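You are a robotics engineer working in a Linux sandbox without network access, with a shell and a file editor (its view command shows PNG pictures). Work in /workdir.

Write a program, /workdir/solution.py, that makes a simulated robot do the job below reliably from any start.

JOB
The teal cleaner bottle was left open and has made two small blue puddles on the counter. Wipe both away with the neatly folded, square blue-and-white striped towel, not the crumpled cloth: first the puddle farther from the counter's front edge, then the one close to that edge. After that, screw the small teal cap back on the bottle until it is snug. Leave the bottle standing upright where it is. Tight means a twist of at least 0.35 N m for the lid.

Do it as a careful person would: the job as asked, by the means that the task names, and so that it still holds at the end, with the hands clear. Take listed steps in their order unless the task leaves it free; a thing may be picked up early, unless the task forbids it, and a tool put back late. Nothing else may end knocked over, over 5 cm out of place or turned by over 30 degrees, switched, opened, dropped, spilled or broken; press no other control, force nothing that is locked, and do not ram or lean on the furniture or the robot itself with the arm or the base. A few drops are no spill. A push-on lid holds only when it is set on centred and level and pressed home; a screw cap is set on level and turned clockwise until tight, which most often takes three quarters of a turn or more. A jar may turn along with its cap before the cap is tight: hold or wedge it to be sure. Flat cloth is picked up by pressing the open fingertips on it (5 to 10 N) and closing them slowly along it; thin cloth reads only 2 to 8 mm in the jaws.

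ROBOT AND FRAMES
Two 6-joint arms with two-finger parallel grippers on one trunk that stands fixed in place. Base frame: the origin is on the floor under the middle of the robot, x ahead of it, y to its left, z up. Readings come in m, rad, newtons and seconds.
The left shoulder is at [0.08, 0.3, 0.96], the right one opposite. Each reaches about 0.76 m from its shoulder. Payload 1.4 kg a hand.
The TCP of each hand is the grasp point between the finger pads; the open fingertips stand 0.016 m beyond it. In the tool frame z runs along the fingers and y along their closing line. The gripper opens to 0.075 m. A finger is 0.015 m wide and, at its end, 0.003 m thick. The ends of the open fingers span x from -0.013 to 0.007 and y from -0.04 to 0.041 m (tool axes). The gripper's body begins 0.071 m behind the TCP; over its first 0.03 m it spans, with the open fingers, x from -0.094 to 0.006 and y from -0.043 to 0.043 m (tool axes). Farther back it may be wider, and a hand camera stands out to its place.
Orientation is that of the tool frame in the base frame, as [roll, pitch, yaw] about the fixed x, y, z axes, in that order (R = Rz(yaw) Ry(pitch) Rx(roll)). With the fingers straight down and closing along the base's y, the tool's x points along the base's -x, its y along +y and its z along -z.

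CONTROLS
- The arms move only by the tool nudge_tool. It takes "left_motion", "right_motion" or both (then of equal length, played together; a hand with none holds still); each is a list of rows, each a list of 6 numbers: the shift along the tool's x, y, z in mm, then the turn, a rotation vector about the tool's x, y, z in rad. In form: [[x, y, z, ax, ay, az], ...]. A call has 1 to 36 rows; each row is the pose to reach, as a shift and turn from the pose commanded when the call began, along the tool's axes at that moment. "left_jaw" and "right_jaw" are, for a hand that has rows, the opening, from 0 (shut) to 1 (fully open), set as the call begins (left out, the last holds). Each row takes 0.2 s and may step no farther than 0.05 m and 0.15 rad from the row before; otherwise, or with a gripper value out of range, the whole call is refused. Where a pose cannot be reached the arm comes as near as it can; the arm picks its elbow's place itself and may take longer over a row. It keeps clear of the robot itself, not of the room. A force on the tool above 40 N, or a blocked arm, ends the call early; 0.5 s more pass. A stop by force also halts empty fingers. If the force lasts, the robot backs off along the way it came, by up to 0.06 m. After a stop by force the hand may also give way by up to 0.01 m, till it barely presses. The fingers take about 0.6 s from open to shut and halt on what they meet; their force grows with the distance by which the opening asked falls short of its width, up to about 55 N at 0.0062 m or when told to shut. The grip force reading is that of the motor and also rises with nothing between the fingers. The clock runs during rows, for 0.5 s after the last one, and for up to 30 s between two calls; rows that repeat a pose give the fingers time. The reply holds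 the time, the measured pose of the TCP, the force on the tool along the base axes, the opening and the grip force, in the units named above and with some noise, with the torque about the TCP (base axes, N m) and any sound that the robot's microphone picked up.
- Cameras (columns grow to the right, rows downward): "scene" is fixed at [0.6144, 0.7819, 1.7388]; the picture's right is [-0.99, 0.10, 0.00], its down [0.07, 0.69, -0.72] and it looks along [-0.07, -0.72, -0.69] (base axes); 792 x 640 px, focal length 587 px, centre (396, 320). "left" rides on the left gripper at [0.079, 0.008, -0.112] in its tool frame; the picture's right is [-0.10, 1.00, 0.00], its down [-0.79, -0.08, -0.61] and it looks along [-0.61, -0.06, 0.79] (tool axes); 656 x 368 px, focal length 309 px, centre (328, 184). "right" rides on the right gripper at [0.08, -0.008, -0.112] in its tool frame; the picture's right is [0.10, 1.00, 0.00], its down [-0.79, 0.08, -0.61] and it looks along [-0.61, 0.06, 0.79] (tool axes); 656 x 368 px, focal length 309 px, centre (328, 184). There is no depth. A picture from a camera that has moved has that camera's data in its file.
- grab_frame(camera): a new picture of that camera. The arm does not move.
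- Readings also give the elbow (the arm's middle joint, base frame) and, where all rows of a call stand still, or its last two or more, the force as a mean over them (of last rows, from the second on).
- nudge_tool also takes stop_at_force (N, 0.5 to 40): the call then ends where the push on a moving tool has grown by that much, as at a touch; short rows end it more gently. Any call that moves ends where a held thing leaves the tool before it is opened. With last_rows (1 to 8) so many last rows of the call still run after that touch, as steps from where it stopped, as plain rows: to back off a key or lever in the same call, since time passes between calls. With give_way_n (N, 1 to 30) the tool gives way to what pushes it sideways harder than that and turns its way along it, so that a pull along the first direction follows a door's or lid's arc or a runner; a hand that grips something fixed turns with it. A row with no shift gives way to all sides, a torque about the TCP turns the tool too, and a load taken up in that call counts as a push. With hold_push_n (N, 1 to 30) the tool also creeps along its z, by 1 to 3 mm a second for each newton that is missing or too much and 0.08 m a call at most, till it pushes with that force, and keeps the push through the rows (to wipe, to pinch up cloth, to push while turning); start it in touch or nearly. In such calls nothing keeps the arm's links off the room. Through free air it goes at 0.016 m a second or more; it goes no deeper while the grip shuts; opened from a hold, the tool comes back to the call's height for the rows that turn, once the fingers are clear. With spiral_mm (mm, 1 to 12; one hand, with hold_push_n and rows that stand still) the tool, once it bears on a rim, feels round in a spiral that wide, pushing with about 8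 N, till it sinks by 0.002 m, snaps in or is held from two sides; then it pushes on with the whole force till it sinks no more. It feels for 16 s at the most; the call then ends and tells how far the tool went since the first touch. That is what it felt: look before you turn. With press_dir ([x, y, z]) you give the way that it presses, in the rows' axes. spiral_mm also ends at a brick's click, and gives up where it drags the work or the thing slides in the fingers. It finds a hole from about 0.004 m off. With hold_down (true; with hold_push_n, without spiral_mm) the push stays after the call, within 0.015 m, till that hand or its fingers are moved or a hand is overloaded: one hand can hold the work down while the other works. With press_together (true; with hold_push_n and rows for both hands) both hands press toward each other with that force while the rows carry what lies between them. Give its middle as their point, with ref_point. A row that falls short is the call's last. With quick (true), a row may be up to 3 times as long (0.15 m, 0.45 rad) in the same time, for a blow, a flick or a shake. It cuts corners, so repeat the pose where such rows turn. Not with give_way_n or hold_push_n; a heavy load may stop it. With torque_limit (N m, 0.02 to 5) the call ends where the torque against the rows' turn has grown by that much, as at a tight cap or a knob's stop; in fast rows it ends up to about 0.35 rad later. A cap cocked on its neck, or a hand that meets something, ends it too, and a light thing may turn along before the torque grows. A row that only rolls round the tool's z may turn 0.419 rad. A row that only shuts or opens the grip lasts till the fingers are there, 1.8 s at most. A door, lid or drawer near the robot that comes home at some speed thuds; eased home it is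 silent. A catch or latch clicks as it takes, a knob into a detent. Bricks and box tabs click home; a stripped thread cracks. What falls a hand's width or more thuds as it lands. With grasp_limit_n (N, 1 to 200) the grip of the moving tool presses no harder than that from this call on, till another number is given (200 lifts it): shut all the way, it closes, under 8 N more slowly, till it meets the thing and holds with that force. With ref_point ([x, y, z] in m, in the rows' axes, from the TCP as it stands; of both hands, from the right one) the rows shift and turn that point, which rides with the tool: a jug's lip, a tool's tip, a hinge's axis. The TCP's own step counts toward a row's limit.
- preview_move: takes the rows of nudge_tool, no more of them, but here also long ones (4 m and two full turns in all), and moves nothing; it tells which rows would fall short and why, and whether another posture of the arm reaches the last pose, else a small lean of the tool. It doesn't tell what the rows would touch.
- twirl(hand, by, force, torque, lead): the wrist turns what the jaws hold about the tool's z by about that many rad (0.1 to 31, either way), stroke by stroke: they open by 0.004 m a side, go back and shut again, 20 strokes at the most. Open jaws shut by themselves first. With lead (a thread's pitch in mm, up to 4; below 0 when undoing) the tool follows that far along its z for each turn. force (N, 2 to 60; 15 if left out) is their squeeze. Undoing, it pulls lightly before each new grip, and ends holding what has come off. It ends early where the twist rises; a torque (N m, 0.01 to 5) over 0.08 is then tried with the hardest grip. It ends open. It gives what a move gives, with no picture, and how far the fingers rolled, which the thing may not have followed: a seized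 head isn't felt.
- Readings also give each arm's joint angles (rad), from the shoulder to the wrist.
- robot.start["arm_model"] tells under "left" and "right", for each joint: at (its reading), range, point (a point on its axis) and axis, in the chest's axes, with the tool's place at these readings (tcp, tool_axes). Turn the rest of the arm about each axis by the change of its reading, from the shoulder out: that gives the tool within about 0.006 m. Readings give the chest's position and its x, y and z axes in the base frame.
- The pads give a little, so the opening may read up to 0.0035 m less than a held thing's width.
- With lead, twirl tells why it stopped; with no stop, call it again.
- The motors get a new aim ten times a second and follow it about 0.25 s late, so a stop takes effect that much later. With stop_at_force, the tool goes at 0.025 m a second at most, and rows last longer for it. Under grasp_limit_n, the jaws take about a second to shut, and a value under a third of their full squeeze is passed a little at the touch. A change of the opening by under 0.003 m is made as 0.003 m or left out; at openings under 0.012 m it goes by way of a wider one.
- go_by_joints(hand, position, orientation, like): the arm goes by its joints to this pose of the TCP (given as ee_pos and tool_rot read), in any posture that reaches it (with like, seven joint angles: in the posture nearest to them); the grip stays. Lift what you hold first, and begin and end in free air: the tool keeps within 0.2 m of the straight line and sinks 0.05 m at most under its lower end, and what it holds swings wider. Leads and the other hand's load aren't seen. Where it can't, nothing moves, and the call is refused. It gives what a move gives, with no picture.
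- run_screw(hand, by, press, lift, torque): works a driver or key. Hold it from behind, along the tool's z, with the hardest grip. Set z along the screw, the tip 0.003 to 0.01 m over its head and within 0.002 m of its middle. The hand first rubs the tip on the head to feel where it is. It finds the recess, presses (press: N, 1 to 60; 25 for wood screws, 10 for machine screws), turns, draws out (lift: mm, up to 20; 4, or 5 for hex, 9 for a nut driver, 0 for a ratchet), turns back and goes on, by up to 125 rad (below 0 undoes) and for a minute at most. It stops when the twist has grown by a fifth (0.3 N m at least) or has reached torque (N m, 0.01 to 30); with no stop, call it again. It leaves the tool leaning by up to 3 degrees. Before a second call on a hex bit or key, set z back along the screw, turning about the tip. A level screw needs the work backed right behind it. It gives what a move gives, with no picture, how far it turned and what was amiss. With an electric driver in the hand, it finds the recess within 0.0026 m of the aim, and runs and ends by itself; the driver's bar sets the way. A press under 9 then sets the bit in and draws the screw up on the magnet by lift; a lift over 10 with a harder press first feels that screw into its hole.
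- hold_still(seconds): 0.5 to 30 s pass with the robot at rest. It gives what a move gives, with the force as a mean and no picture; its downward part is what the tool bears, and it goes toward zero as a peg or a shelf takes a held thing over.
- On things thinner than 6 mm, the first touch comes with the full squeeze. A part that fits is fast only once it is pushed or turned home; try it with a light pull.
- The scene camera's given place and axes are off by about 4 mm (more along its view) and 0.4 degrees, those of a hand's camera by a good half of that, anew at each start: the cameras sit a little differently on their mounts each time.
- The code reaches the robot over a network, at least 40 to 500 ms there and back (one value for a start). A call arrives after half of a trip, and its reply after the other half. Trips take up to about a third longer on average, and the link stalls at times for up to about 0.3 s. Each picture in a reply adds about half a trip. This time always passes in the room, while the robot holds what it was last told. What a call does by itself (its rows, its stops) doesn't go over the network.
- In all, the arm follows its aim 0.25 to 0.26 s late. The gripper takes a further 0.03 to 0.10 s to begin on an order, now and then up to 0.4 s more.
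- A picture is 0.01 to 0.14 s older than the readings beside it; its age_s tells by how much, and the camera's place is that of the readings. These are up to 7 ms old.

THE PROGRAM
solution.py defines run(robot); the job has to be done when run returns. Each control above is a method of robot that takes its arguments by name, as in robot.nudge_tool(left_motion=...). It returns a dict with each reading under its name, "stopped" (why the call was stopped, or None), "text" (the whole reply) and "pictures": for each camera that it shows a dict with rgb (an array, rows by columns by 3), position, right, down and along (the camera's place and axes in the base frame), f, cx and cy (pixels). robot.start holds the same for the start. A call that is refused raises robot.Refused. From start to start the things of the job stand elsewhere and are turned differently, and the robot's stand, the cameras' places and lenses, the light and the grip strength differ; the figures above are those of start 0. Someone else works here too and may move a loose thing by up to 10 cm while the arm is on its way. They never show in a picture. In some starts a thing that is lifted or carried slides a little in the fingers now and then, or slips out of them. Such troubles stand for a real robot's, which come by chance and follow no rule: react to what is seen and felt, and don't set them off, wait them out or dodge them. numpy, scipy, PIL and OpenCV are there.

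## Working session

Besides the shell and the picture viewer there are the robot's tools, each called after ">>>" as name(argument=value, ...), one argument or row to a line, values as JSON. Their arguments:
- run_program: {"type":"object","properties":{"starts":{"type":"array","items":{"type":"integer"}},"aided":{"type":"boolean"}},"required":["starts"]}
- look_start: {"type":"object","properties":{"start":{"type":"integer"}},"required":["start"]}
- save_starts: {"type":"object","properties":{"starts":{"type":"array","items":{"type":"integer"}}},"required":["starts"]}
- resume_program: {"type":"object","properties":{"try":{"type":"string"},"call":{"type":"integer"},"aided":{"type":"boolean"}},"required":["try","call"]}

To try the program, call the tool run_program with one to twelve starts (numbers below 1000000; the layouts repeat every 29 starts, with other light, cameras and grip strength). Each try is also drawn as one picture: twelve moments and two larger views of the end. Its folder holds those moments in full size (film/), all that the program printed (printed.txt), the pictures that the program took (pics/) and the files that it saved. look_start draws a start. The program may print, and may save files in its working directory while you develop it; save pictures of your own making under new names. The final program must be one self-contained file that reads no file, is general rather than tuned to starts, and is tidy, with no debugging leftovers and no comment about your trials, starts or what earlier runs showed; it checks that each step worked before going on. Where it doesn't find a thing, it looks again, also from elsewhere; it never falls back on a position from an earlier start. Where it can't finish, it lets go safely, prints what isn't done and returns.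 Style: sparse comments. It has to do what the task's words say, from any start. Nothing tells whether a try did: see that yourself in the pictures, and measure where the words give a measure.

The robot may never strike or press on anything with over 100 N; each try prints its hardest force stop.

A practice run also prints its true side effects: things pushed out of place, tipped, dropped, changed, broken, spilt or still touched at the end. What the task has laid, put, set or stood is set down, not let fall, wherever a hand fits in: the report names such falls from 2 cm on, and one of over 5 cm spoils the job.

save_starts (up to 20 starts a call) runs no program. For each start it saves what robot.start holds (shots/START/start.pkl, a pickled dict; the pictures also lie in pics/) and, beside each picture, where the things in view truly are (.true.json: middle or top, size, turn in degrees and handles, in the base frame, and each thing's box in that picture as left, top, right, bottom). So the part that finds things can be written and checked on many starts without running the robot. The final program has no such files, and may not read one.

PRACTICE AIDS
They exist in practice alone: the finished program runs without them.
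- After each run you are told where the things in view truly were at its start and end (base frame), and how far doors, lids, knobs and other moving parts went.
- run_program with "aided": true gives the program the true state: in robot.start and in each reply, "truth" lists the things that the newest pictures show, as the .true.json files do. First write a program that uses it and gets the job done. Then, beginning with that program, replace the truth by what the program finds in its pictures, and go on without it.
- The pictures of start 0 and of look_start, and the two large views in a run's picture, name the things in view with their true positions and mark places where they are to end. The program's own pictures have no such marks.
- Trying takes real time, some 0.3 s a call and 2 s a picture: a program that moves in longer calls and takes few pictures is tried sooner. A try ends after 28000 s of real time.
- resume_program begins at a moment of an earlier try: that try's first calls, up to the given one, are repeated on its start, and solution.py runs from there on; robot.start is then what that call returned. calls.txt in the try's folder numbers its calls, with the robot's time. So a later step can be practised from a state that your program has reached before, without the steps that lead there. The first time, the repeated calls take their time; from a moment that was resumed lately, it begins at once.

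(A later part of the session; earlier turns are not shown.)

View /workdir/dev/v.png

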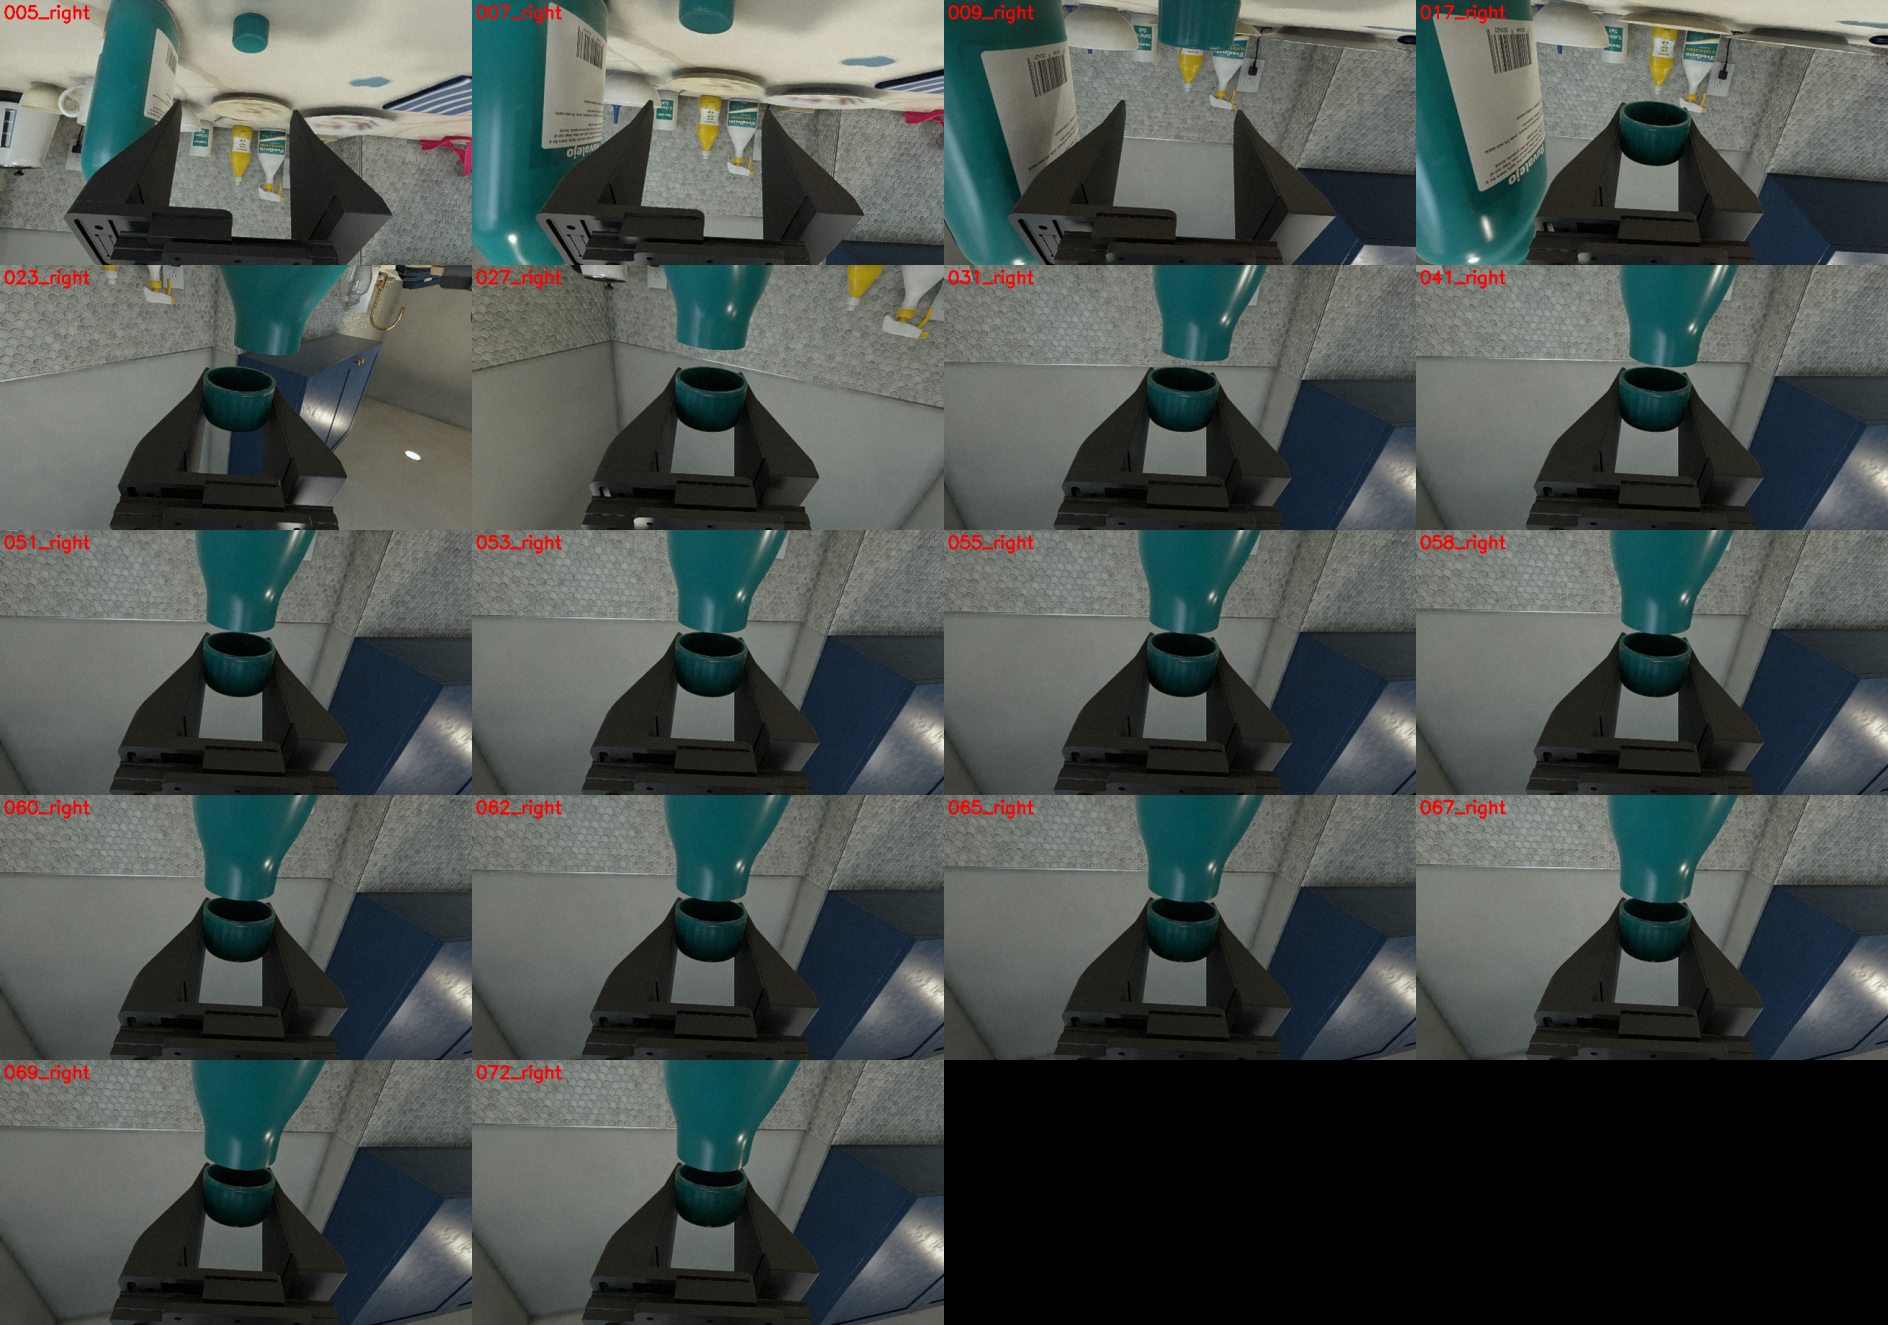

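```bash
cd /workdir/dev; ls -la; cat p1_base.py p2_view.py
```

```text
total 19840
drwxr-xr-x 2 agent agent    4096 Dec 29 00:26 .
drwxr-xr-x 8 agent agent    4096 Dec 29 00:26 ..
-rw-r--r-- 1 agent agent    1390 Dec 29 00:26 dbg.py
-rw-r--r-- 1 agent agent    1319 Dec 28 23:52 e1.py
-rw-r--r-- 1 agent agent    1835 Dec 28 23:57 e2.py
-rw-r--r-- 1 agent agent    2627 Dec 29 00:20 e3.py
-rw-r--r-- 1 agent agent    2983 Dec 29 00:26 e4.py
-rw-r--r-- 1 agent agent    1132 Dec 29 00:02 ident.py
-rw-r--r-- 1 agent agent    1753 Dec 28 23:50 kin.py
-rw-r--r-- 1 agent agent     568 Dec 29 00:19 lag.py
-rw-r--r-- 1 agent agent    4562 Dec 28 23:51 lib0.py
-rw-r--r-- 1 agent agent 2883234 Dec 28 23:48 m0.png
-rw-r--r-- 1 agent agent 2829587 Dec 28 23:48 m12.png
-rw-r--r-- 1 agent agent 2799421 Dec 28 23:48 m18.png
-rw-r--r-- 1 agent agent 2928713 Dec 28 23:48 m24.png
-rw-r--r-- 1 agent agent 2928903 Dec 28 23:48 m6.png
-rwxr-xr-x 1 agent agent     126 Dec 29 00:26 mk.sh
-rw-r--r-- 1 agent agent     757 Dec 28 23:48 mont.py
-rw-r--r-- 1 agent agent    1088 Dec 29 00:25 p1_base.py
-rw-r--r-- 1 agent agent    7722 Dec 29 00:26 p2_view.py
-rw-r--r-- 1 agent agent    9995 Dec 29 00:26 p3_hand.py
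-rw-r--r-- 1 agent agent     570 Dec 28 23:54 pm.py
-rw-r--r-- 1 agent agent     669 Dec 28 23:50 reach.py
-rw-r--r-- 1 agent agent    1622 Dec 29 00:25 t1.py
-rw-r--r-- 1 agent agent 3322470 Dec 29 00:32 v.png
-rw-r--r-- 1 agent agent 2505242 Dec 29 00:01 v1.png
-rw-r--r-- 1 agent agent    3403 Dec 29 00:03 vp.py
-rw-r--r-- 1 agent agent     430 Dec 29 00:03 vp2.py
import cv2
import numpy as np
from scipy.ndimage import map_coordinates
from scipy.optimize import least_squares
from scipy.spatial.transform import Rotation

# Sizes of the things and of the furniture, in m.
COUNTER = 0.914
CAP_R, CAP_H = 0.020, 0.024
NECK_R, BOTTLE_H = 0.0178, 0.248
BOTTLE_HALF = np.array([0.050, 0.031])
TOWEL_SIDE, TOWEL_H = 0.161, 0.017
JAW_SPAN = 0.075

UP = np.array([0.0, 0.0, 1.0])
rad = np.radians
norm = np.linalg.norm


class Trouble(Exception):
    pass


def rot(v):
    return Rotation.from_rotvec(v).as_matrix()


def rotvec(R):
    return Rotation.from_matrix(R).as_rotvec()


def unit(v):
    return v / norm(v, axis=-1, keepdims=True)


def heading(angle):
    return np.array([np.cos(angle), np.sin(angle), 0.0])


def wrap(angle, period):
    return (angle + period / 2) % period - period / 2


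def aim(yaw, pitch):
    """Tool axes with a level closing line and the fingers pitched below the horizon."""
    z = heading(yaw) * np.cos(pitch) - UP * np.sin(pitch)
    y = heading(yaw + np.pi / 2)
    return np.column_stack([np.cross(y, z), y, z])


class View:
    """A picture with its camera."""

    def __init__(self, picture):
        self.rgb = picture["rgb"]
        self.img = self.rgb.astype(np.float32)
        self.f = picture["f"]
        self.centre = np.array([picture["cx"], picture["cy"]]) - 0.5
        self.pos = np.array(picture["position"], float)
        axes = np.column_stack([picture["right"], picture["down"], picture["along"]])
        self.R = Rotation.from_matrix(axes).as_matrix()
        self.size = np.array(self.rgb.shape[1::-1])
        self.hidden = np.zeros(self.rgb.shape[:2], np.uint8)
        r, g, b = cv2.GaussianBlur(self.img, (0, 0), 0.7).transpose(2, 0, 1)
        green = np.clip(((g - r) / (g + r + 12) - 0.10) / 0.16, 0, 1)
        self.teal = green * np.clip((0.34 - np.abs(b - g) / (g + 12)) / 0.1, 0, 1)

    def project(self, points):
        d = (np.asarray(points) - self.pos) @ self.R
        return self.centre + self.f * d[..., :2] / np.maximum(d[..., 2:], 1e-3)

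    def rays(self, uv):
        d = (np.asarray(uv, float) - self.centre) / self.f
        return np.concatenate([d, np.ones_like(d[..., :1])], -1) @ self.R.T

    def on_level(self, uv, z):
        d = self.rays(uv)
        return self.pos + d * (z - self.pos[2]) / np.minimum(d[..., 2:], -1e-6)

    def inside(self, uv, margin=1):
        return np.all((uv >= margin) & (uv <= self.size - 1 - margin), -1)

    def sample(self, layer, uv):
        return map_coordinates(layer, [uv[..., 1], uv[..., 0]], order=1, mode="nearest")

    def hide(self, points, grow=0):
        hull = cv2.convexHull(np.clip(self.project(points), -5000, 5000).astype(np.int32))
        cv2.fillConvexPoly(self.hidden, hull, 1)
        if grow:
            cv2.polylines(self.hidden, [hull], True, 1, 2 * grow)


def outline(view, foot, axis, radius, height, parts, bevel=0.0):
    """Picture points and outward normals of a cylinder's outline.

    parts maps "top", "foot" and "side" to the share of each that is wanted."""
    toward = view.pos - foot
    level = toward @ axis
    flat = toward - level * axis
    u = unit(flat)
    v = np.cross(axis, u)
    tangent = np.arccos(min(0.99, radius / norm(flat)))
    points, along = [], []
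    for name, h, r, far in (("top", height, radius - bevel, level > height), ("foot", 0.0, radius, level < 0)):
        if name in parts:
            a = np.linspace(-1, 1, 25) * parts[name]
            a = np.pi + a * (np.pi - tangent) if far else a * tangent
            c, s = np.cos(a)[:, None], np.sin(a)[:, None]
            points.append(foot + h * axis + r * (c * u + s * v))
            along.append(c * v - s * u)
    if "side" in parts:
        h = np.linspace(*parts["side"], 10)[:, None] * height
        for a in (tangent, -tangent):
            points.append(foot + h * axis + radius * (np.cos(a) * u + np.sin(a) * v))
            along.append(np.tile(axis, (10, 1)))
    points, along = np.vstack(points), np.vstack(along)
    uv = view.project(points)
    normals = unit(view.project(points + 1e-4 * along) - uv) @ [[0, 1], [-1, 0]]
    middle = view.project(foot + axis * height / 2)
    return uv, normals * np.sign(np.sum(normals * (uv - middle), 1))[:, None]


def search_outline(view, shape, guess, reach):
    """The place within reach of the guess where the shape best borders a teal patch."""
    ray = unit(guess - view.pos)
    distance = norm(guess - view.pos)
    best = (-1.0, guess)
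    pad = int(min(220, 1.3 * reach * view.f / distance)) + 2
    layer = np.pad(np.where(view.hidden > 0, np.nan, view.teal), 2 * pad + 8, constant_values=np.nan)
    for scale in np.exp(np.arange(-1, 1.01, 0.25) * min(reach / distance, 0.2)):
        place = view.pos + ray * distance * scale
        uv, normals = shape(place)
        score = np.zeros((2 * pad + 1, 2 * pad + 1), np.float32)
        gap = np.clip(0.0012 * view.f / distance, 1.5, 3.0)
        for point, normal in zip(uv, normals):
            if view.inside(point, 6 - pad):
                (u0, v0), (u1, v1) = np.round([point - gap * normal, point + gap * normal]).astype(int) + pad + 8
                n = 2 * pad + 1
                score += np.nan_to_num(layer[v0:v0 + n, u0:u0 + n] - layer[v1:v1 + n, u1:u1 + n])
        v, u = np.unravel_index(score.argmax(), score.shape)
        if score[v, u] / len(uv) > best[0]:
            moved = view.rays(view.project(place) + [u - pad, v - pad])
            best = (score[v, u] / len(uv), view.pos + moved * ((place - view.pos) @ view.R[:, 2]))
    return best


def find_edges(view, uv, normals, reach):
    """For each point, how far along its normal teal gives way to something else, and a weight."""
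    steps = np.arange(-reach - 3, reach + 3.01, 0.5)
    at = uv[:, None] + steps[None, :, None] * normals[:, None]
    colour = np.stack([view.sample(view.img[..., k], at) for k in range(3)], -1)
    teal = view.sample(view.teal, at)
    slope = norm(colour[:, 2:] - colour[:, :-2], axis=-1)[:, 5:-5]
    border = np.clip(teal[:, :-12] - teal[:, 12:], 0, 1)
    offsets = steps[6:-6]
    peak = (slope * border).argmax(1)
    rows = np.arange(len(uv))
    near = (np.abs(offsets - offsets[peak][:, None]) < 1.6) * slope ** 2 + 1e-9
    shift = (near * offsets).sum(1) / near.sum(1)
    weight = np.clip(slope[rows, peak] / 25, 0, 1) * (border[rows, peak] > 0.35)
    clear = view.inside(uv + shift[:, None] * normals, 3) & (view.sample(view.hidden, uv) == 0)
    return shift, weight * clear


def fit_outline(view, shape, start, spread):
    """Refines the shape's parameters on the picture's edges; also gives the share of edges that agree."""
    x = np.array(start, float)
    for reach in (5, 3, 2.5):
        uv, normals = shape(x)
        shift, weight = find_edges(view, uv, normals, reach)
        edges = uv + shift[:, None] * normals

        def misses(y):
            return np.r_[weight * np.sum((shape(y)[0] - edges) * normals, 1) / 0.4, (y - start) / spread]

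        x = least_squares(misses, x, loss="soft_l1", x_scale=spread, max_nfev=12).x
    off = np.abs(np.sum((shape(x)[0] - edges) * normals, 1))
    return x, np.mean((weight > 0.15) & (off < 1.2))


def neck_shape(view, axis=UP):
    return lambda top: outline(view, top - 0.016 * axis, axis, NECK_R, 0.016, {"top": 0.95, "side": (0.45, 0.92)})


def cap_shape(view, parts, axis=UP):
    def shape(x):
        a = axis if len(x) == 3 else unit(axis + np.r_[x[3:], 0])
        return outline(view, x[:3] - a * CAP_H / 2, a, CAP_R, CAP_H, parts, bevel=0.0008)

    return shape


STANDING_CAP = {"top": 0.9, "foot": 0.9, "side": (0.1, 0.85)}
HELD_CAP = {"top": 0.55, "foot": 0.97, "side": (0.02, 0.25)}


def locate(view, shape, guess, reach, least=0.5):
    score, place = search_outline(view, shape, guess, reach)
    if score < 0.3:
        return None
    place, share = fit_outline(view, shape, place, np.full(3, 0.02))
    return place if share >= least else None


def box(low, high):
    return np.stack(np.meshgrid(*zip(low, high)), -1).reshape(-1, 3)


def straight_edges(view):
    """Normals of the planes through the camera and each straight edge, and the edges' lengths."""
    grey = np.clip(330 * (view.img.mean(2) / 255) ** 0.6, 0, 255).astype(np.uint8)
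    found = cv2.createLineSegmentDetector(cv2.LSD_REFINE_STD, 0.8, 0.6, 1.0).detect(grey)[0]
    ends = np.zeros((0, 2, 2)) if found is None else found.reshape(-1, 2, 2)
    skip = cv2.dilate(view.hidden | (view.teal > 0.5), np.ones((15, 15), np.uint8))
    lengths = norm(ends[:, 0] - ends[:, 1], axis=1)
    covered = sum(view.sample(skip, ends[:, 0] * t + ends[:, 1] * (1 - t)) for t in (0.1, 0.5, 0.9))
    keep = (lengths > 18) & (covered < 2)
    return unit(np.cross(view.rays(ends[keep, 0]), view.rays(ends[keep, 1]))), lengths[keep]
```

```bash
cd /workdir/dev; cat p3_hand.py; cat dbg.py; cat mk.sh
```

```text
class Hand:
    """One arm. Poses are true ones: the readings corrected by joint offsets that its camera measures."""

    JOINTS = [0, 1, 3, 4, 5, 6]
    STIFFNESS = np.array([80.0, 80.0, 80.0, 10.0, 10.0, 10.0])
    OFFSET_SPREAD = rad([0.4, 0.4, 0.4, 2.5, 2.5, 3.0])
    EASY = np.array([0.0, 0.4, 1.5, 0.0, 1.57, 0.0])

    def __init__(self, link, side):
        self.link, self.side = link, side
        model = link.reading["arm_model"][side]
        chest = np.array(link.reading["chest position"])
        self.q0 = np.array(model["at"])[self.JOINTS]
        self.axes = unit(np.array(model["axis"])[self.JOINTS])
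        self.points = np.array(model["point"])[self.JOINTS] + chest
        self.low, self.high = (np.array(model["range"])[self.JOINTS] + [0.04, -0.04]).T
        self.low[2] = 0.3
        self.p0 = np.array(model["tcp"]) + chest
        self.R0 = Rotation.from_matrix(np.array(model["tool_axes"]).T).as_matrix()
        self.offsets = np.zeros(6)
        self.lines = []
        self.sent = self.read_pose()

    def get(self, name):
        return self.link.reading[f"{self.side}_{name}"]

    def angles(self):
        return np.array(self.get("joint angles"))[self.JOINTS]

    def read_pose(self):
        return np.array(self.get("ee_pos")), Rotation.from_euler("xyz", self.get("tool_rot")).as_matrix()

    def chain(self, q):
        R, t, axes, points = np.eye(3), np.zeros(3), [], []
        for axis, point, turn in zip(self.axes, self.points, rot(self.axes * (q - self.q0)[:, None])):
            axes.append(R @ axis)
            points.append(R @ point + t)
            t = t + R @ (point - turn @ point)
            R = R @ turn
        return R @ self.p0 + t, R @ self.R0, np.array(axes), np.array(points)

    def fk(self, q):
        return self.chain(q)[:2]

    def jacobian(self, q):
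        p, _, axes, points = self.chain(q)
        return np.vstack([np.cross(axes, p - points).T, axes.T])

    def ik(self, p, R, seed=None, strict=True):
        """Joint readings for a true pose, or None if it is out of reach."""
        q = self.EASY if seed is None else seed
        scale = np.array([1, 1, 1, 0.2, 0.2, 0.2])
        for _ in range(40):
            at, turned, axes, points = self.chain(q + self.offsets)
            miss = np.r_[p - at, rotvec(R @ turned.T)] * scale
            if norm(miss) < 1e-4:
                return q
            J = np.vstack([np.cross(axes, at - points).T, axes.T]) * scale[:, None]
            step = np.linalg.solve(J.T @ J + 1e-5 * np.eye(6), J.T @ miss)
            q = np.clip(q + step * min(1, 0.4 / np.abs(step).max()), self.low, self.high)
        return None if strict else q

    def corrected(self, p, R, q):
        (a, A), (b, B) = self.fk(q), self.fk(q + self.offsets)
        return b + B @ A.T @ (p - a), B @ A.T @ R

    def pose(self):
        return self.corrected(*self.read_pose(), self.angles())

    def sent_angles(self):
        q = self.angles()
        for _ in range(4):
            at, turned = self.fk(q)
            J = self.jacobian(q)
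            miss = np.r_[self.sent[0] - at, rotvec(self.sent[1] @ turned.T)]
            q = q + np.linalg.solve(J.T @ J + 1e-6 * np.eye(6), J.T @ miss)
        return q

    def look(self, picture=None, level=False):
        view = View(picture or self.link.picture(self.side))
        p, R = self.read_pose()
        half = self.get("grip_width") / 2
        for s in (-1, 1):
            finger = [(0.007, half + 0.001, 0.016), (0.007, half + 0.004, 0.016), (0.007, half + 0.027, -0.071),
                      (0.0, half + 0.022, -0.045), (-0.08, half + 0.001, -0.06), (-0.08, half + 0.03, -0.07)]
            view.hide(p + np.array(finger) * [1, s, 1] @ R.T)
        view.hide(p + box([-0.09, -0.058, -0.1], [0.007, 0.058, -0.066]) @ R.T)
        if level:
            self.learn_offsets(view)
        view.pos, view.R = self.corrected(view.pos, view.R, self.angles())
        return view

    def learn_offsets(self, view):
        """Fits the joint offsets so that the room's straight edges run along the base axes."""
        normals, lengths = straight_edges(view)
        if len(lengths) < 6:
            return
        q = self.angles()
        if not self.lines:
            grid = rad(np.arange(-9, 9.1, 0.75))
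            turns = np.stack(np.meshgrid(grid, grid, grid), -1).reshape(-1, 3)
            skew = np.abs(np.einsum("kij,nj->kni", rot(turns), normals)).min(2)
            best = turns[(np.exp(-0.5 * (skew / (0.008 + 0.3 / lengths)) ** 2) @ lengths).argmax()]
            self.offsets[3:] = np.linalg.lstsq(self.jacobian(q)[3:, 3:], best, rcond=0.1)[0]
        self.lines.append((q, normals @ self.fk(q)[1], lengths))
        for gate in (0.03, 0.015, 0.012):
            information, pull = np.diag(self.OFFSET_SPREAD ** -2.0), -self.offsets / self.OFFSET_SPREAD ** 2
            for angles, in_tool, lengths in self.lines:
                _, R, axes, _ = self.chain(angles + self.offsets)
                n = in_tool @ R.T
                along = np.eye(3)[np.abs(n).argmin(1)]
                skew = np.sum(n * along, 1)
                weight = (1 / (0.003 + 1.5 * lengths ** -1.5)) ** 2 * np.exp(-(skew / (gate + 0.2 / lengths)) ** 2)
                A = np.cross(n, along)
                H, g = A.T @ (A * weight[:, None]), -A.T @ (skew * weight)
                # The arm also flexes a little differently in each posture.
                soften = np.linalg.inv(np.eye(3) + H * rad(0.4) ** 2)
                information = information + axes @ soften @ H @ axes.T
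                pull = pull + axes @ soften @ g
            self.offsets = self.offsets + np.linalg.solve(information, pull)

    def send(self, path, jaw=None, **options):
        """Plays joint vectors as rows; stops at the first call that is cut short."""
        poses = [self.fk(q) for q in path]
        for i in range(0, len(poses), 36):
            p, R = self.sent
            part = poses[i:i + 36]
            rows = [np.r_[R.T @ (a - p) * 1000, rotvec(R.T @ A)].tolist() for a, A in part]
            if jaw is not None:
                options[f"{self.side}_jaw"] = float(np.clip(jaw / JAW_SPAN, 0, 1))
            reply = self.link.call("nudge_tool", **{f"{self.side}_motion": rows}, **options)
            self.sent = part[-1]
            if reply["stopped"]:
                self.sent = self.read_pose()
                return reply["stopped"]
        return None

    def spaced(self, waypoints, step=0.035, turn=0.12):
        """Joint vectors from the commanded ones through the waypoints, close enough to be rows."""
        path, a = [], self.sent_angles()
        for b in waypoints:
            places = [self.fk(a + (b - a) * t) for t in np.linspace(0, 1, 5)]
            longest = max(max(norm(p1 - p0) / step, norm(rotvec(R1 @ R0.T)) / turn)
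                          for (p0, R0), (p1, R1) in zip(places, places[1:]))
            n = int(4 * longest) + 1
            path += [a + (b - a) * (k + 1) / n for k in range(n)]
            a = b
        return path

    def solve(self, p, R, seed=None):
        q = self.ik(p, R, self.angles() if seed is None else seed)
        q = self.ik(p, R) if q is None else q
        if q is None:
            raise Trouble(f"the {self.side} hand cannot reach {np.round(p, 2)}")
        return q

    def swing(self, p, R, step=0.035, **options):
        return self.send(self.spaced([self.solve(p, R)], step), **options)

    def line(self, start, end):
        (a, A), (b, B) = start, end
        turn = rotvec(B @ A.T)
        n = int(max(norm(b - a) / 0.03, norm(turn) / 0.11)) + 1
        path, q = [], self.angles()
        for t in np.arange(1, n + 1) / n:
            q = self.ik(a + (b - a) * t, rot(turn * t) @ A, q, strict=False)
            path.append(q)
        return path

    def move(self, p, R=None, step=0.035, **options):
        here = self.fk(self.sent_angles() + self.offsets)
        return self.send(self.spaced(self.line(here, (p, here[1] if R is None else R)), step), **options)

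    def shift(self, by, rows=4, turn=(0, 0, 0), **options):
        """Moves the command on from where it is, so that the lag of the joints carries over."""
        q = self.sent_angles()
        p, R = self.fk(q + self.offsets)
        end = self.ik(p + by, rot(turn) @ R, q, strict=False)
        return self.send(self.spaced([q + (end - q) * (k + 1) / rows for k in range(rows)]), **options)

    def settle(self, p, R, point=np.zeros(3), flat=0.001, upright=0.003, tries=7):
        """Brings a point of the tool to p against the joints' friction."""
        for _ in range(tries):
            at, turned = self.pose()
            miss, turn = p - at - turned @ point, rotvec(R @ turned.T)
            if norm(miss[:2]) < flat and abs(miss[2]) < upright and norm(turn) < rad(2):
                return True
            self.shift(miss * [1, 1, 0.7], turn=turn * 0.6 * (norm(turn) > rad(1)))
        return False

    def load(self, q, push):
        """The command that presses down with this force from the joint angles q."""
        return q - self.jacobian(q)[2] * push / self.STIFFNESS

    def grip(self, opening, force=None):
        options = {} if force is None else {"grasp_limit_n": force}
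        self.send([self.sent_angles()] * 5, jaw=opening, **options)
        return self.get("grip_width")

    def anchor(self, p, R):
        """An absolute move, after which the commanded pose is known exactly."""
        p, R = self.fk(self.solve(p, R))
        self.link.call("go_by_joints", hand=self.side, position=p.tolist(),
                       orientation=Rotation.from_matrix(R).as_euler("xyz").tolist())
        self.sent = p, R


class Link:
    def __init__(self, robot):
        self.robot, self.reading = robot, robot.start

    def call(self, name, **arguments):
        self.reading = getattr(self.robot, name)(**arguments)
        return self.reading

    def picture(self, camera):
        return self.robot.grab_frame(camera=camera)["pictures"][camera]




# ---- development wrapper ----
import pickle, traceback, time
np.set_printoptions(precision=4, suppress=True, linewidth=200)
LOG = []
class Spy:
    def __init__(s, robot):
        s._r = robot; s.start = robot.start; s.Refused = robot.Refused; LOG.append(robot.start)
    def __getattr__(s, name):
        def f(**k):
            o = getattr(s._r, name)(**k); o2 = dict(o); o2['call'] = (name, k); LOG.append(o2)
            if o.get('stopped'): print(f'  <{len(LOG)-1}> STOP', o['stopped'])
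            for l in o['text'].split('\n'):
                if l and not l.startswith(('left_', 'right_', 'time', 'chest', 'taken', 'stopped', 'stops so', 'truth')) and 'joints allow' not in l: print(f'  <{len(LOG)-1}> TEXT', l[:200])
            return o
        return f
def TR(name):
    for o in LOG[::-1]:
        for x in o.get('truth', []):
            if x['name'] == name: return x
def say(*a):
    s = ''
    if 'truth' in LOG[-1]:
        b, c = TR('cleaner bottle'), TR('lid')
        s = f"| B {b['centre']} {b['yaw']} {b['tilt']} C {c['centre']} {c['yaw']} {c['tilt']}"
    print(f'<{len(LOG)-1}>', *a, s)
_run = run
def run(robot):
    try: _run(Spy(robot))
    finally:
        for o in LOG:
            for p in o.get('pictures', {}).values():
                if o is not LOG[0]: p['png'] = cv2.imencode('.png', p.pop('rgb'))[1]
        pickle.dump(LOG, open('log.pkl', 'wb'))
#!/bin/bash
cd /workdir/dev; cat p1_base.py p2_view.py p3_hand.py "$@" > ../solution.py; python3 -m py_compile ../solution.py
```

```bash
cd /workdir/dev; cat e4.py; cat ../runs/008_start5/calls.txt | tail -60; cat ../runs/008_start5/printed.txt | tail -80
```

```text
def run(robot):
    link=Link(robot);h=Hand(link,'right');mm=lambda v:np.round(np.array(v)*1e3,1)
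    h.look(robot.start['pictures']['right'],True);say('off',np.degrees(h.offsets))
    B=np.r_[TR('cleaner bottle')['centre'][:2],1.148];C=np.array(TR('lid')['centre'])
    h.anchor(np.array([0.30,-0.3,0.9]),aim(0,rad(90)))
    h.move(np.array([0.28,-0.3,1.02]))
    P=rad(12);yaw=rad(0)
    h.swing(C+[-0.10,0,0.12],aim(0,rad(45)));v=h.look(level=True);say('off',np.degrees(h.offsets))
    c=locate(v,cap_shape(v,STANDING_CAP),C,0.03);say('cap',c)
    h.swing(c+[-0.03,0,0.08],aim(0,rad(35)));v=h.look(level=True)
    c=locate(v,cap_shape(v,STANDING_CAP),C,0.03);say('cap',c,np.degrees(h.offsets))
    R=aim(yaw,P);h.move(c+[-0.01,0,0.05],R);v=h.look(level=True);say('cap',locate(v,cap_shape(v,STANDING_CAP),C,0.03),np.degrees(h.offsets))
    g=c+[0,0,0.003];h.move(g+[0,0,0.004],R,step=0.01);h.settle(g,R,upright=0.0015);say('at',mm(h.pose()[0]-g))
    say(h.grip(0,25));h.move(g+[-0.005,0,0.08],step=0.015)
    def held(v):
        p,R=h.pose();sh=cap_shape(v,HELD_CAP);v.hidden[:]=0;s,x=search_outline(v,sh,p,0.015);y,q=fit_outline(v,sh,np.r_[x,0,0],np.r_[[0.02]*3,0.1,0.1])
        say('held',mm(R.T@(y[:3]-p)),'tilt',np.degrees(y[3:]),q,'at',y[:3]);return R.T@(y[:3]-p)
    held(h.look(level=True))
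    psi=np.arctan2(B[1]+0.3,B[0]-0.06)
    h.move(np.array([C[0]-0.05,C[1],1.22]));R=aim(psi,P)
    h.move(B+[0,0,0.06],R)
    for d in(0.6,-0.6,0):
        R=aim(psi+d,P);h.move(B+[0,0,0.035],R);h.settle(B+[0,0,0.033],R,flat=0.003,tries=3)
        v=h.look(level=True);t=held(v);n=locate(v,neck_shape(v),B,0.025);say('neck',n,np.degrees(h.offsets))
    for z in(0.022,0.018):
        h.settle(n+[0,0,z],R,t,flat=0.0007,upright=0.002)
        v=h.look();t=held(v);n2=locate(v,neck_shape(v),n,0.006);say('neck',n2);n=n if n2 is None else n2
    for k in range(9):
        p,Rn=h.pose();e=n-p-Rn@t
        h.shift(np.r_[e[:2]*(k<2),-0.004]);p,Rn=h.pose();h.look();say('down',mm(p+Rn@t-n),h.get('ft_force'))
    h.link.picture('scene')
    p,Rn=h.pose();z=(p+Rn@t)[2]
    def stroke(a0,a1,push,**k):
        qs=[];q=h.angles()
        for a in np.linspace(a0,a1,int(abs(a1-a0)/0.09)+2):
            R=aim(a,P);q=h.solve(np.r_[n[:2],z]-R@t,R,q);qs.append(h.load(q,push))
        return h.send(h.spaced(qs),**k)
    a0=psi
    for k in range(7):
        s=stroke(a0,psi-0.6,2,torque_limit=0.5);v=h.look();p,R=h.pose();say('stroke',k,np.degrees(np.arctan2(R[1,2],R[0,2])),mm(p+R@t-n),h.get('ft_force'),h.get('ft_torque'))
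        if s: break
        stroke(psi-0.6,psi-0.6,0);h.grip(0.062);a0=psi+0.6;h.look();say('open')
        stroke(psi-0.6,a0,0);h.settle(np.r_[n[:2],z],aim(a0,P),t,upright=0.002);v=h.look();say('back',locate(v,cap_shape(v,STANDING_CAP),np.r_[n[:2],z],0.01,0.2))
        h.grip(0,45);say('shut',h.get('grip_width'))
    h.link.picture('scene');h.grip(0.07);p,R=h.pose();h.move(p-0.08*heading(np.arctan2(R[1,2],R[0,2])));h.look();h.link.picture('scene');say('end')
71 98.7 s grab_frame
72 100.0 s nudge_tool
73 102.1 s nudge_tool
74 102.4 s grab_frame
75 106.3 s nudge_tool
76 107.8 s nudge_tool
77 108.1 s grab_frame
78 110.4 s nudge_tool
79 114.2 s nudge_tool
80 114.5 s grab_frame
81 115.8 s nudge_tool
82 117.9 s nudge_tool
83 118.2 s grab_frame
84 122.1 s nudge_tool
85 123.7 s nudge_tool
86 125.3 s nudge_tool
87 125.5 s grab_frame
88 127.9 s nudge_tool
89 131.7 s nudge_tool
90 131.9 s grab_frame
91 133.3 s nudge_tool
92 135.4 s nudge_tool
93 135.7 s grab_frame
94 139.6 s nudge_tool
95 141.1 s nudge_tool
96 141.4 s grab_frame
97 143.7 s nudge_tool
98 147.5 s nudge_tool
99 147.7 s grab_frame
100 149.0 s nudge_tool
101 151.2 s nudge_tool
102 151.5 s grab_frame
103 155.4 s nudge_tool
104 156.9 s nudge_tool
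105 157.2 s grab_frame
106 159.5 s nudge_tool
107 163.3 s nudge_tool
108 163.6 s grab_frame
109 164.9 s nudge_tool
110 167.1 s nudge_tool
111 167.4 s grab_frame
112 171.3 s nudge_tool
113 172.9 s nudge_tool
114 174.5 s nudge_tool
115 174.7 s grab_frame
116 177.4 s nudge_tool
117 181.2 s nudge_tool
118 181.5 s grab_frame
119 182.8 s nudge_tool
120 184.9 s nudge_tool
121 185.2 s grab_frame
122 189.1 s nudge_tool
123 190.7 s nudge_tool
124 191.0 s grab_frame
125 193.3 s nudge_tool
126 193.6 s grab_frame
127 196.3 s nudge_tool
128 197.6 s nudge_tool
129 197.9 s grab_frame
130 198.3 s grab_frame
<0> off [-0.0526  0.1027  0.1027  4.0111 -0.4141  2.943 ] | B [0.564, -0.193, 1.038] 2.0 0 C [0.55, -0.08, 0.926] -90.0 0
<4> off [-0.1516  0.1119  0.1119  4.3712 -0.2125  3.3313] | B [0.564, -0.193, 1.038] 2.0 0 C [0.55, -0.08, 0.926] -90.0 0
<4> cap [ 0.5425 -0.0718  0.9252] | B [0.564, -0.193, 1.038] 2.0 0 C [0.55, -0.08, 0.926] -90.0 0
<6> cap [ 0.5431 -0.0778  0.9265] [-0.3345  0.1153  0.1153  4.5057  0.018   3.1766] | B [0.564, -0.193, 1.038] 2.0 0 C [0.55, -0.08, 0.926] -90.0 0
<8> cap None [-0.4482  0.117   0.117   4.5714  0.0589  2.9939] | B [0.564, -0.193, 1.038] 2.0 0 C [0.55, -0.08, 0.926] -90.0 0
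<11> at [-0.2  0.1 -0.6] | B [0.564, -0.193, 1.038] 2.0 0 C [0.55, -0.08, 0.926] -90.0 0
<12> 0.0376 | B [0.564, -0.193, 1.038] 2.0 0 C [0.55, -0.078, 0.926] -90.0 0
<14> held [-1.8  0.1 -6.3] tilt [-0.3805 -0.561 ] 0.7285714285714285 at [ 0.5341 -0.0784  1.0027] | B [0.564, -0.193, 1.038] 2.0 0 C [0.546, -0.08, 0.996] -90.0 2
<19> held [-3.7  0.1 -4.7] tilt [0.3227 2.3007] 0.7571428571428571 at [ 0.5602 -0.1952  1.1858] | B [0.564, -0.193, 1.038] 2.0 0 C [0.572, -0.202, 1.178] -47.0 1
<19> neck [ 0.5507 -0.186   1.1536] [-0.4234  0.1199  0.1199  4.6829  0.0083  2.9803] | B [0.564, -0.193, 1.038] 2.0 0 C [0.572, -0.202, 1.178] -47.0 1
<22> held [ 0.4  0.6 -8.6] tilt [-3.0598  1.0853] 0.9428571428571428 at [ 0.5557 -0.1901  1.1852] | B [0.564, -0.193, 1.038] 2.0 0 C [0.57, -0.192, 1.181] -116.0 0
<22> neck [ 0.5547 -0.1925  1.1533] [-0.4263  0.1204  0.1204  4.7039 -0.0094  2.9604] | B [0.564, -0.193, 1.038] 2.0 0 C [0.57, -0.192, 1.181] -116.0 0
<25> held [ 0.6  0.2 -8.9] tilt [-2.3898 -0.6392] 0.9142857142857143 at [ 0.5552 -0.1942  1.1819] | B [0.564, -0.193, 1.038] 2.0 0 C [0.569, -0.196, 1.176] -82.0 1
<25> neck [ 0.5549 -0.1897  1.1551] [-0.4107  0.1212  0.1212  4.7342  0.0073  3.0085] | B [0.564, -0.193, 1.038] 2.0 0 C [0.569, -0.196, 1.176] -82.0 1
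<33> held [ 0.1  0.1 -8.3] tilt [-3.7874 -0.7599] 0.9285714285714286 at [ 0.5562 -0.1893  1.1797] | B [0.564, -0.193, 1.038] 2.0 0 C [0.57, -0.194, 1.174] -82.0 1
<33> neck [ 0.5543 -0.1873  1.1546] | B [0.564, -0.193, 1.038] 2.0 0 C [0.57, -0.194, 1.174] -82.0 1
<41> held [ 0.3  0.1 -8.8] tilt [-4.8907 -1.1719] 0.9285714285714286 at [ 0.5556 -0.1867  1.1782] | B [0.564, -0.193, 1.038] 2.0 0 C [0.57, -0.189, 1.175] -81.0 2
<41> neck [ 0.5545 -0.1882  1.1531] | B [0.564, -0.193, 1.038] 2.0 0 C [0.57, -0.189, 1.175] -81.0 2
<43> down [ 1.   1.6 25.2] [1.8, 0.9, 6.5] | B [0.564, -0.193, 1.038] 2.0 0 C [0.57, -0.19, 1.175] -81.0 2
<45> down [ 1.5  0.9 25.2] [2.9, 0.6, 6.9] | B [0.564, -0.193, 1.038] 2.0 0 C [0.57, -0.189, 1.175] -81.0 3
<47> down [ 1.2  0.4 25.3] [2.0, 1.0, 7.2] | B [0.564, -0.193, 1.038] 2.0 0 C [0.57, -0.19, 1.175] -81.0 4
<49> down [ 1.9  0.5 25.1] [0.7, 0.6, 6.7] | B [0.564, -0.193, 1.038] 2.0 0 C [0.571, -0.189, 1.175] -81.0 4
<51> down [ 1.9  0.6 25. ] [1.4, 0.6, 7.7] | B [0.564, -0.193, 1.038] 2.0 0 C [0.571, -0.189, 1.175] -81.0 5
<53> down [ 1.9  0.5 25. ] [-0.3, 1.2, 8.4] | B [0.564, -0.193, 1.038] 2.0 0 C [0.571, -0.189, 1.176] -81.0 6
<55> down [ 2.1  0.7 25.1] [2.5, 1.1, 6.8] | B [0.564, -0.193, 1.038] 2.0 0 C [0.571, -0.189, 1.176] -81.0 7
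<57> down [ 2.7  1.2 25.1] [2.0, 0.2, 8.4] | B [0.564, -0.193, 1.038] 2.0 0 C [0.572, -0.189, 1.176] -81.0 7
<59> down [ 3.5  1.3 24.9] [0.8, 0.1, 8.6] | B [0.564, -0.193, 1.038] 2.0 0 C [0.573, -0.189, 1.176] -81.0 8
<62> stroke 0 -22.680722368069006 [-2.2 -3.1 24.1] [-6.7, -4.4, -3.1] [0.05, 0.01, 0.1] | B [0.564, -0.193, 1.038] 2.0 0 C [0.567, -0.193, 1.174] -116.0 1
<65> open | B [0.564, -0.193, 1.038] 2.0 0 C [0.564, -0.193, 1.156] -104.0 0
<68> back [ 0.5489 -0.1896  1.161 ] | B [0.564, -0.193, 1.038] 2.0 0 C [0.564, -0.193, 1.156] -104.0 0
<69> shut 0.0 | B [0.564, -0.193, 1.038] 2.0 0 C [0.564, -0.193, 1.156] -104.0 0
<71> stroke 1 -21.351875012617594 [ 0.2  1.1 26. ] [1.0, -0.4, 1.7] [0.07, -0.07, 0.01] | B [0.564, -0.194, 1.038] 2.0 0 C [0.564, -0.194, 1.157] -104.0 0
<74> open | B [0.564, -0.193, 1.038] 2.0 0 C [0.564, -0.193, 1.156] -105.0 0
<77> back [ 0.5491 -0.1889  1.1612] | B [0.564, -0.193, 1.038] 2.0 0 C [0.564, -0.193, 1.156] -105.0 0
<78> shut 0.0 | B [0.564, -0.193, 1.038] 2.0 0 C [0.564, -0.193, 1.156] -105.0 0
<80> stroke 2 -21.469446293907307 [-0.7  2.1 25.9] [-4.3, -2.2, -1.9] [0.05, -0.07, 0.07] | B [0.563, -0.195, 1.038] 2.0 1 C [0.562, -0.197, 1.157] -105.0 1
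<83> open | B [0.564, -0.193, 1.038] 2.0 0 C [0.564, -0.193, 1.156] -105.0 0
<87> back [ 0.549  -0.1893  1.1612] | B [0.564, -0.193, 1.038] 2.0 0 C [0.564, -0.193, 1.156] -105.0 0
<88> shut 0.0 | B [0.564, -0.194, 1.038] 2.0 0 C [0.564, -0.194, 1.157] -105.0 0
<90> stroke 3 -21.35382360465789 [ 0.1  2.1 25.9] [-1.0, -1.3, 0.7] [-0.03, -0.05, 0.12] | B [0.564, -0.195, 1.038] 1.0 1 C [0.563, -0.197, 1.157] -105.0 1
<93> open | B [0.564, -0.191, 1.038] 1.0 1 C [0.564, -0.188, 1.157] -105.0 1
<96> back [ 0.5491 -0.1892  1.1613] | B [0.564, -0.193, 1.038] 2.0 0 C [0.564, -0.193, 1.156] -105.0 0
<97> shut 0.0 | B [0.564, -0.193, 1.038] 2.0 0 C [0.564, -0.193, 1.156] -105.0 0
<99> stroke 4 -21.38932439124791 [ 0.6  1.3 26.1] [-2.3, -1.9, -0.1] [0.06, -0.05, 0.08] | B [0.564, -0.195, 1.038] 1.0 1 C [0.563, -0.197, 1.157] -106.0 1
<102> open | B [0.564, -0.193, 1.038] 1.0 0 C [0.564, -0.193, 1.156] -106.0 0
<105> back [ 0.5488 -0.1893  1.1611] | B [0.564, -0.193, 1.038] 1.0 0 C [0.564, -0.193, 1.156] -106.0 0
<106> shut 0.0 | B [0.564, -0.193, 1.038] 1.0 0 C [0.564, -0.193, 1.156] -106.0 0
<108> stroke 5 -21.304605174491908 [ 1.2  0.6 26.3] [0.6, 0.1, 2.3] [0.03, -0.06, 0.02] | B [0.564, -0.195, 1.038] 1.0 1 C [0.563, -0.197, 1.157] -107.0 1
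<111> open | B [0.564, -0.193, 1.038] 1.0 0 C [0.564, -0.193, 1.156] -107.0 0
<115> back [ 0.5488 -0.189   1.1612] | B [0.564, -0.193, 1.038] 1.0 0 C [0.564, -0.193, 1.156] -107.0 0
<116> shut 0.0 | B [0.564, -0.193, 1.038] 1.0 0 C [0.564, -0.193, 1.156] -107.0 0
<118> stroke 6 -21.476737930806976 [ 0.   1.7 26. ] [-3.4, -2.1, -2.7] [0.01, -0.08, 0.08] | B [0.564, -0.195, 1.038] 1.0 1 C [0.563, -0.197, 1.157] -108.0 1
<121> open | B [0.564, -0.193, 1.038] 1.0 0 C [0.564, -0.193, 1.156] -108.0 0
<124> back [ 0.5492 -0.1888  1.1615] | B [0.564, -0.193, 1.038] 1.0 0 C [0.564, -0.193, 1.156] -108.0 0
<125> shut 0.0 | B [0.564, -0.193, 1.038] 1.0 0 C [0.564, -0.193, 1.156] -109.0 0
<130> end | B [0.564, -0.193, 1.038] 1.0 0 C [0.564, -0.193, 1.156] -109.0 0
```

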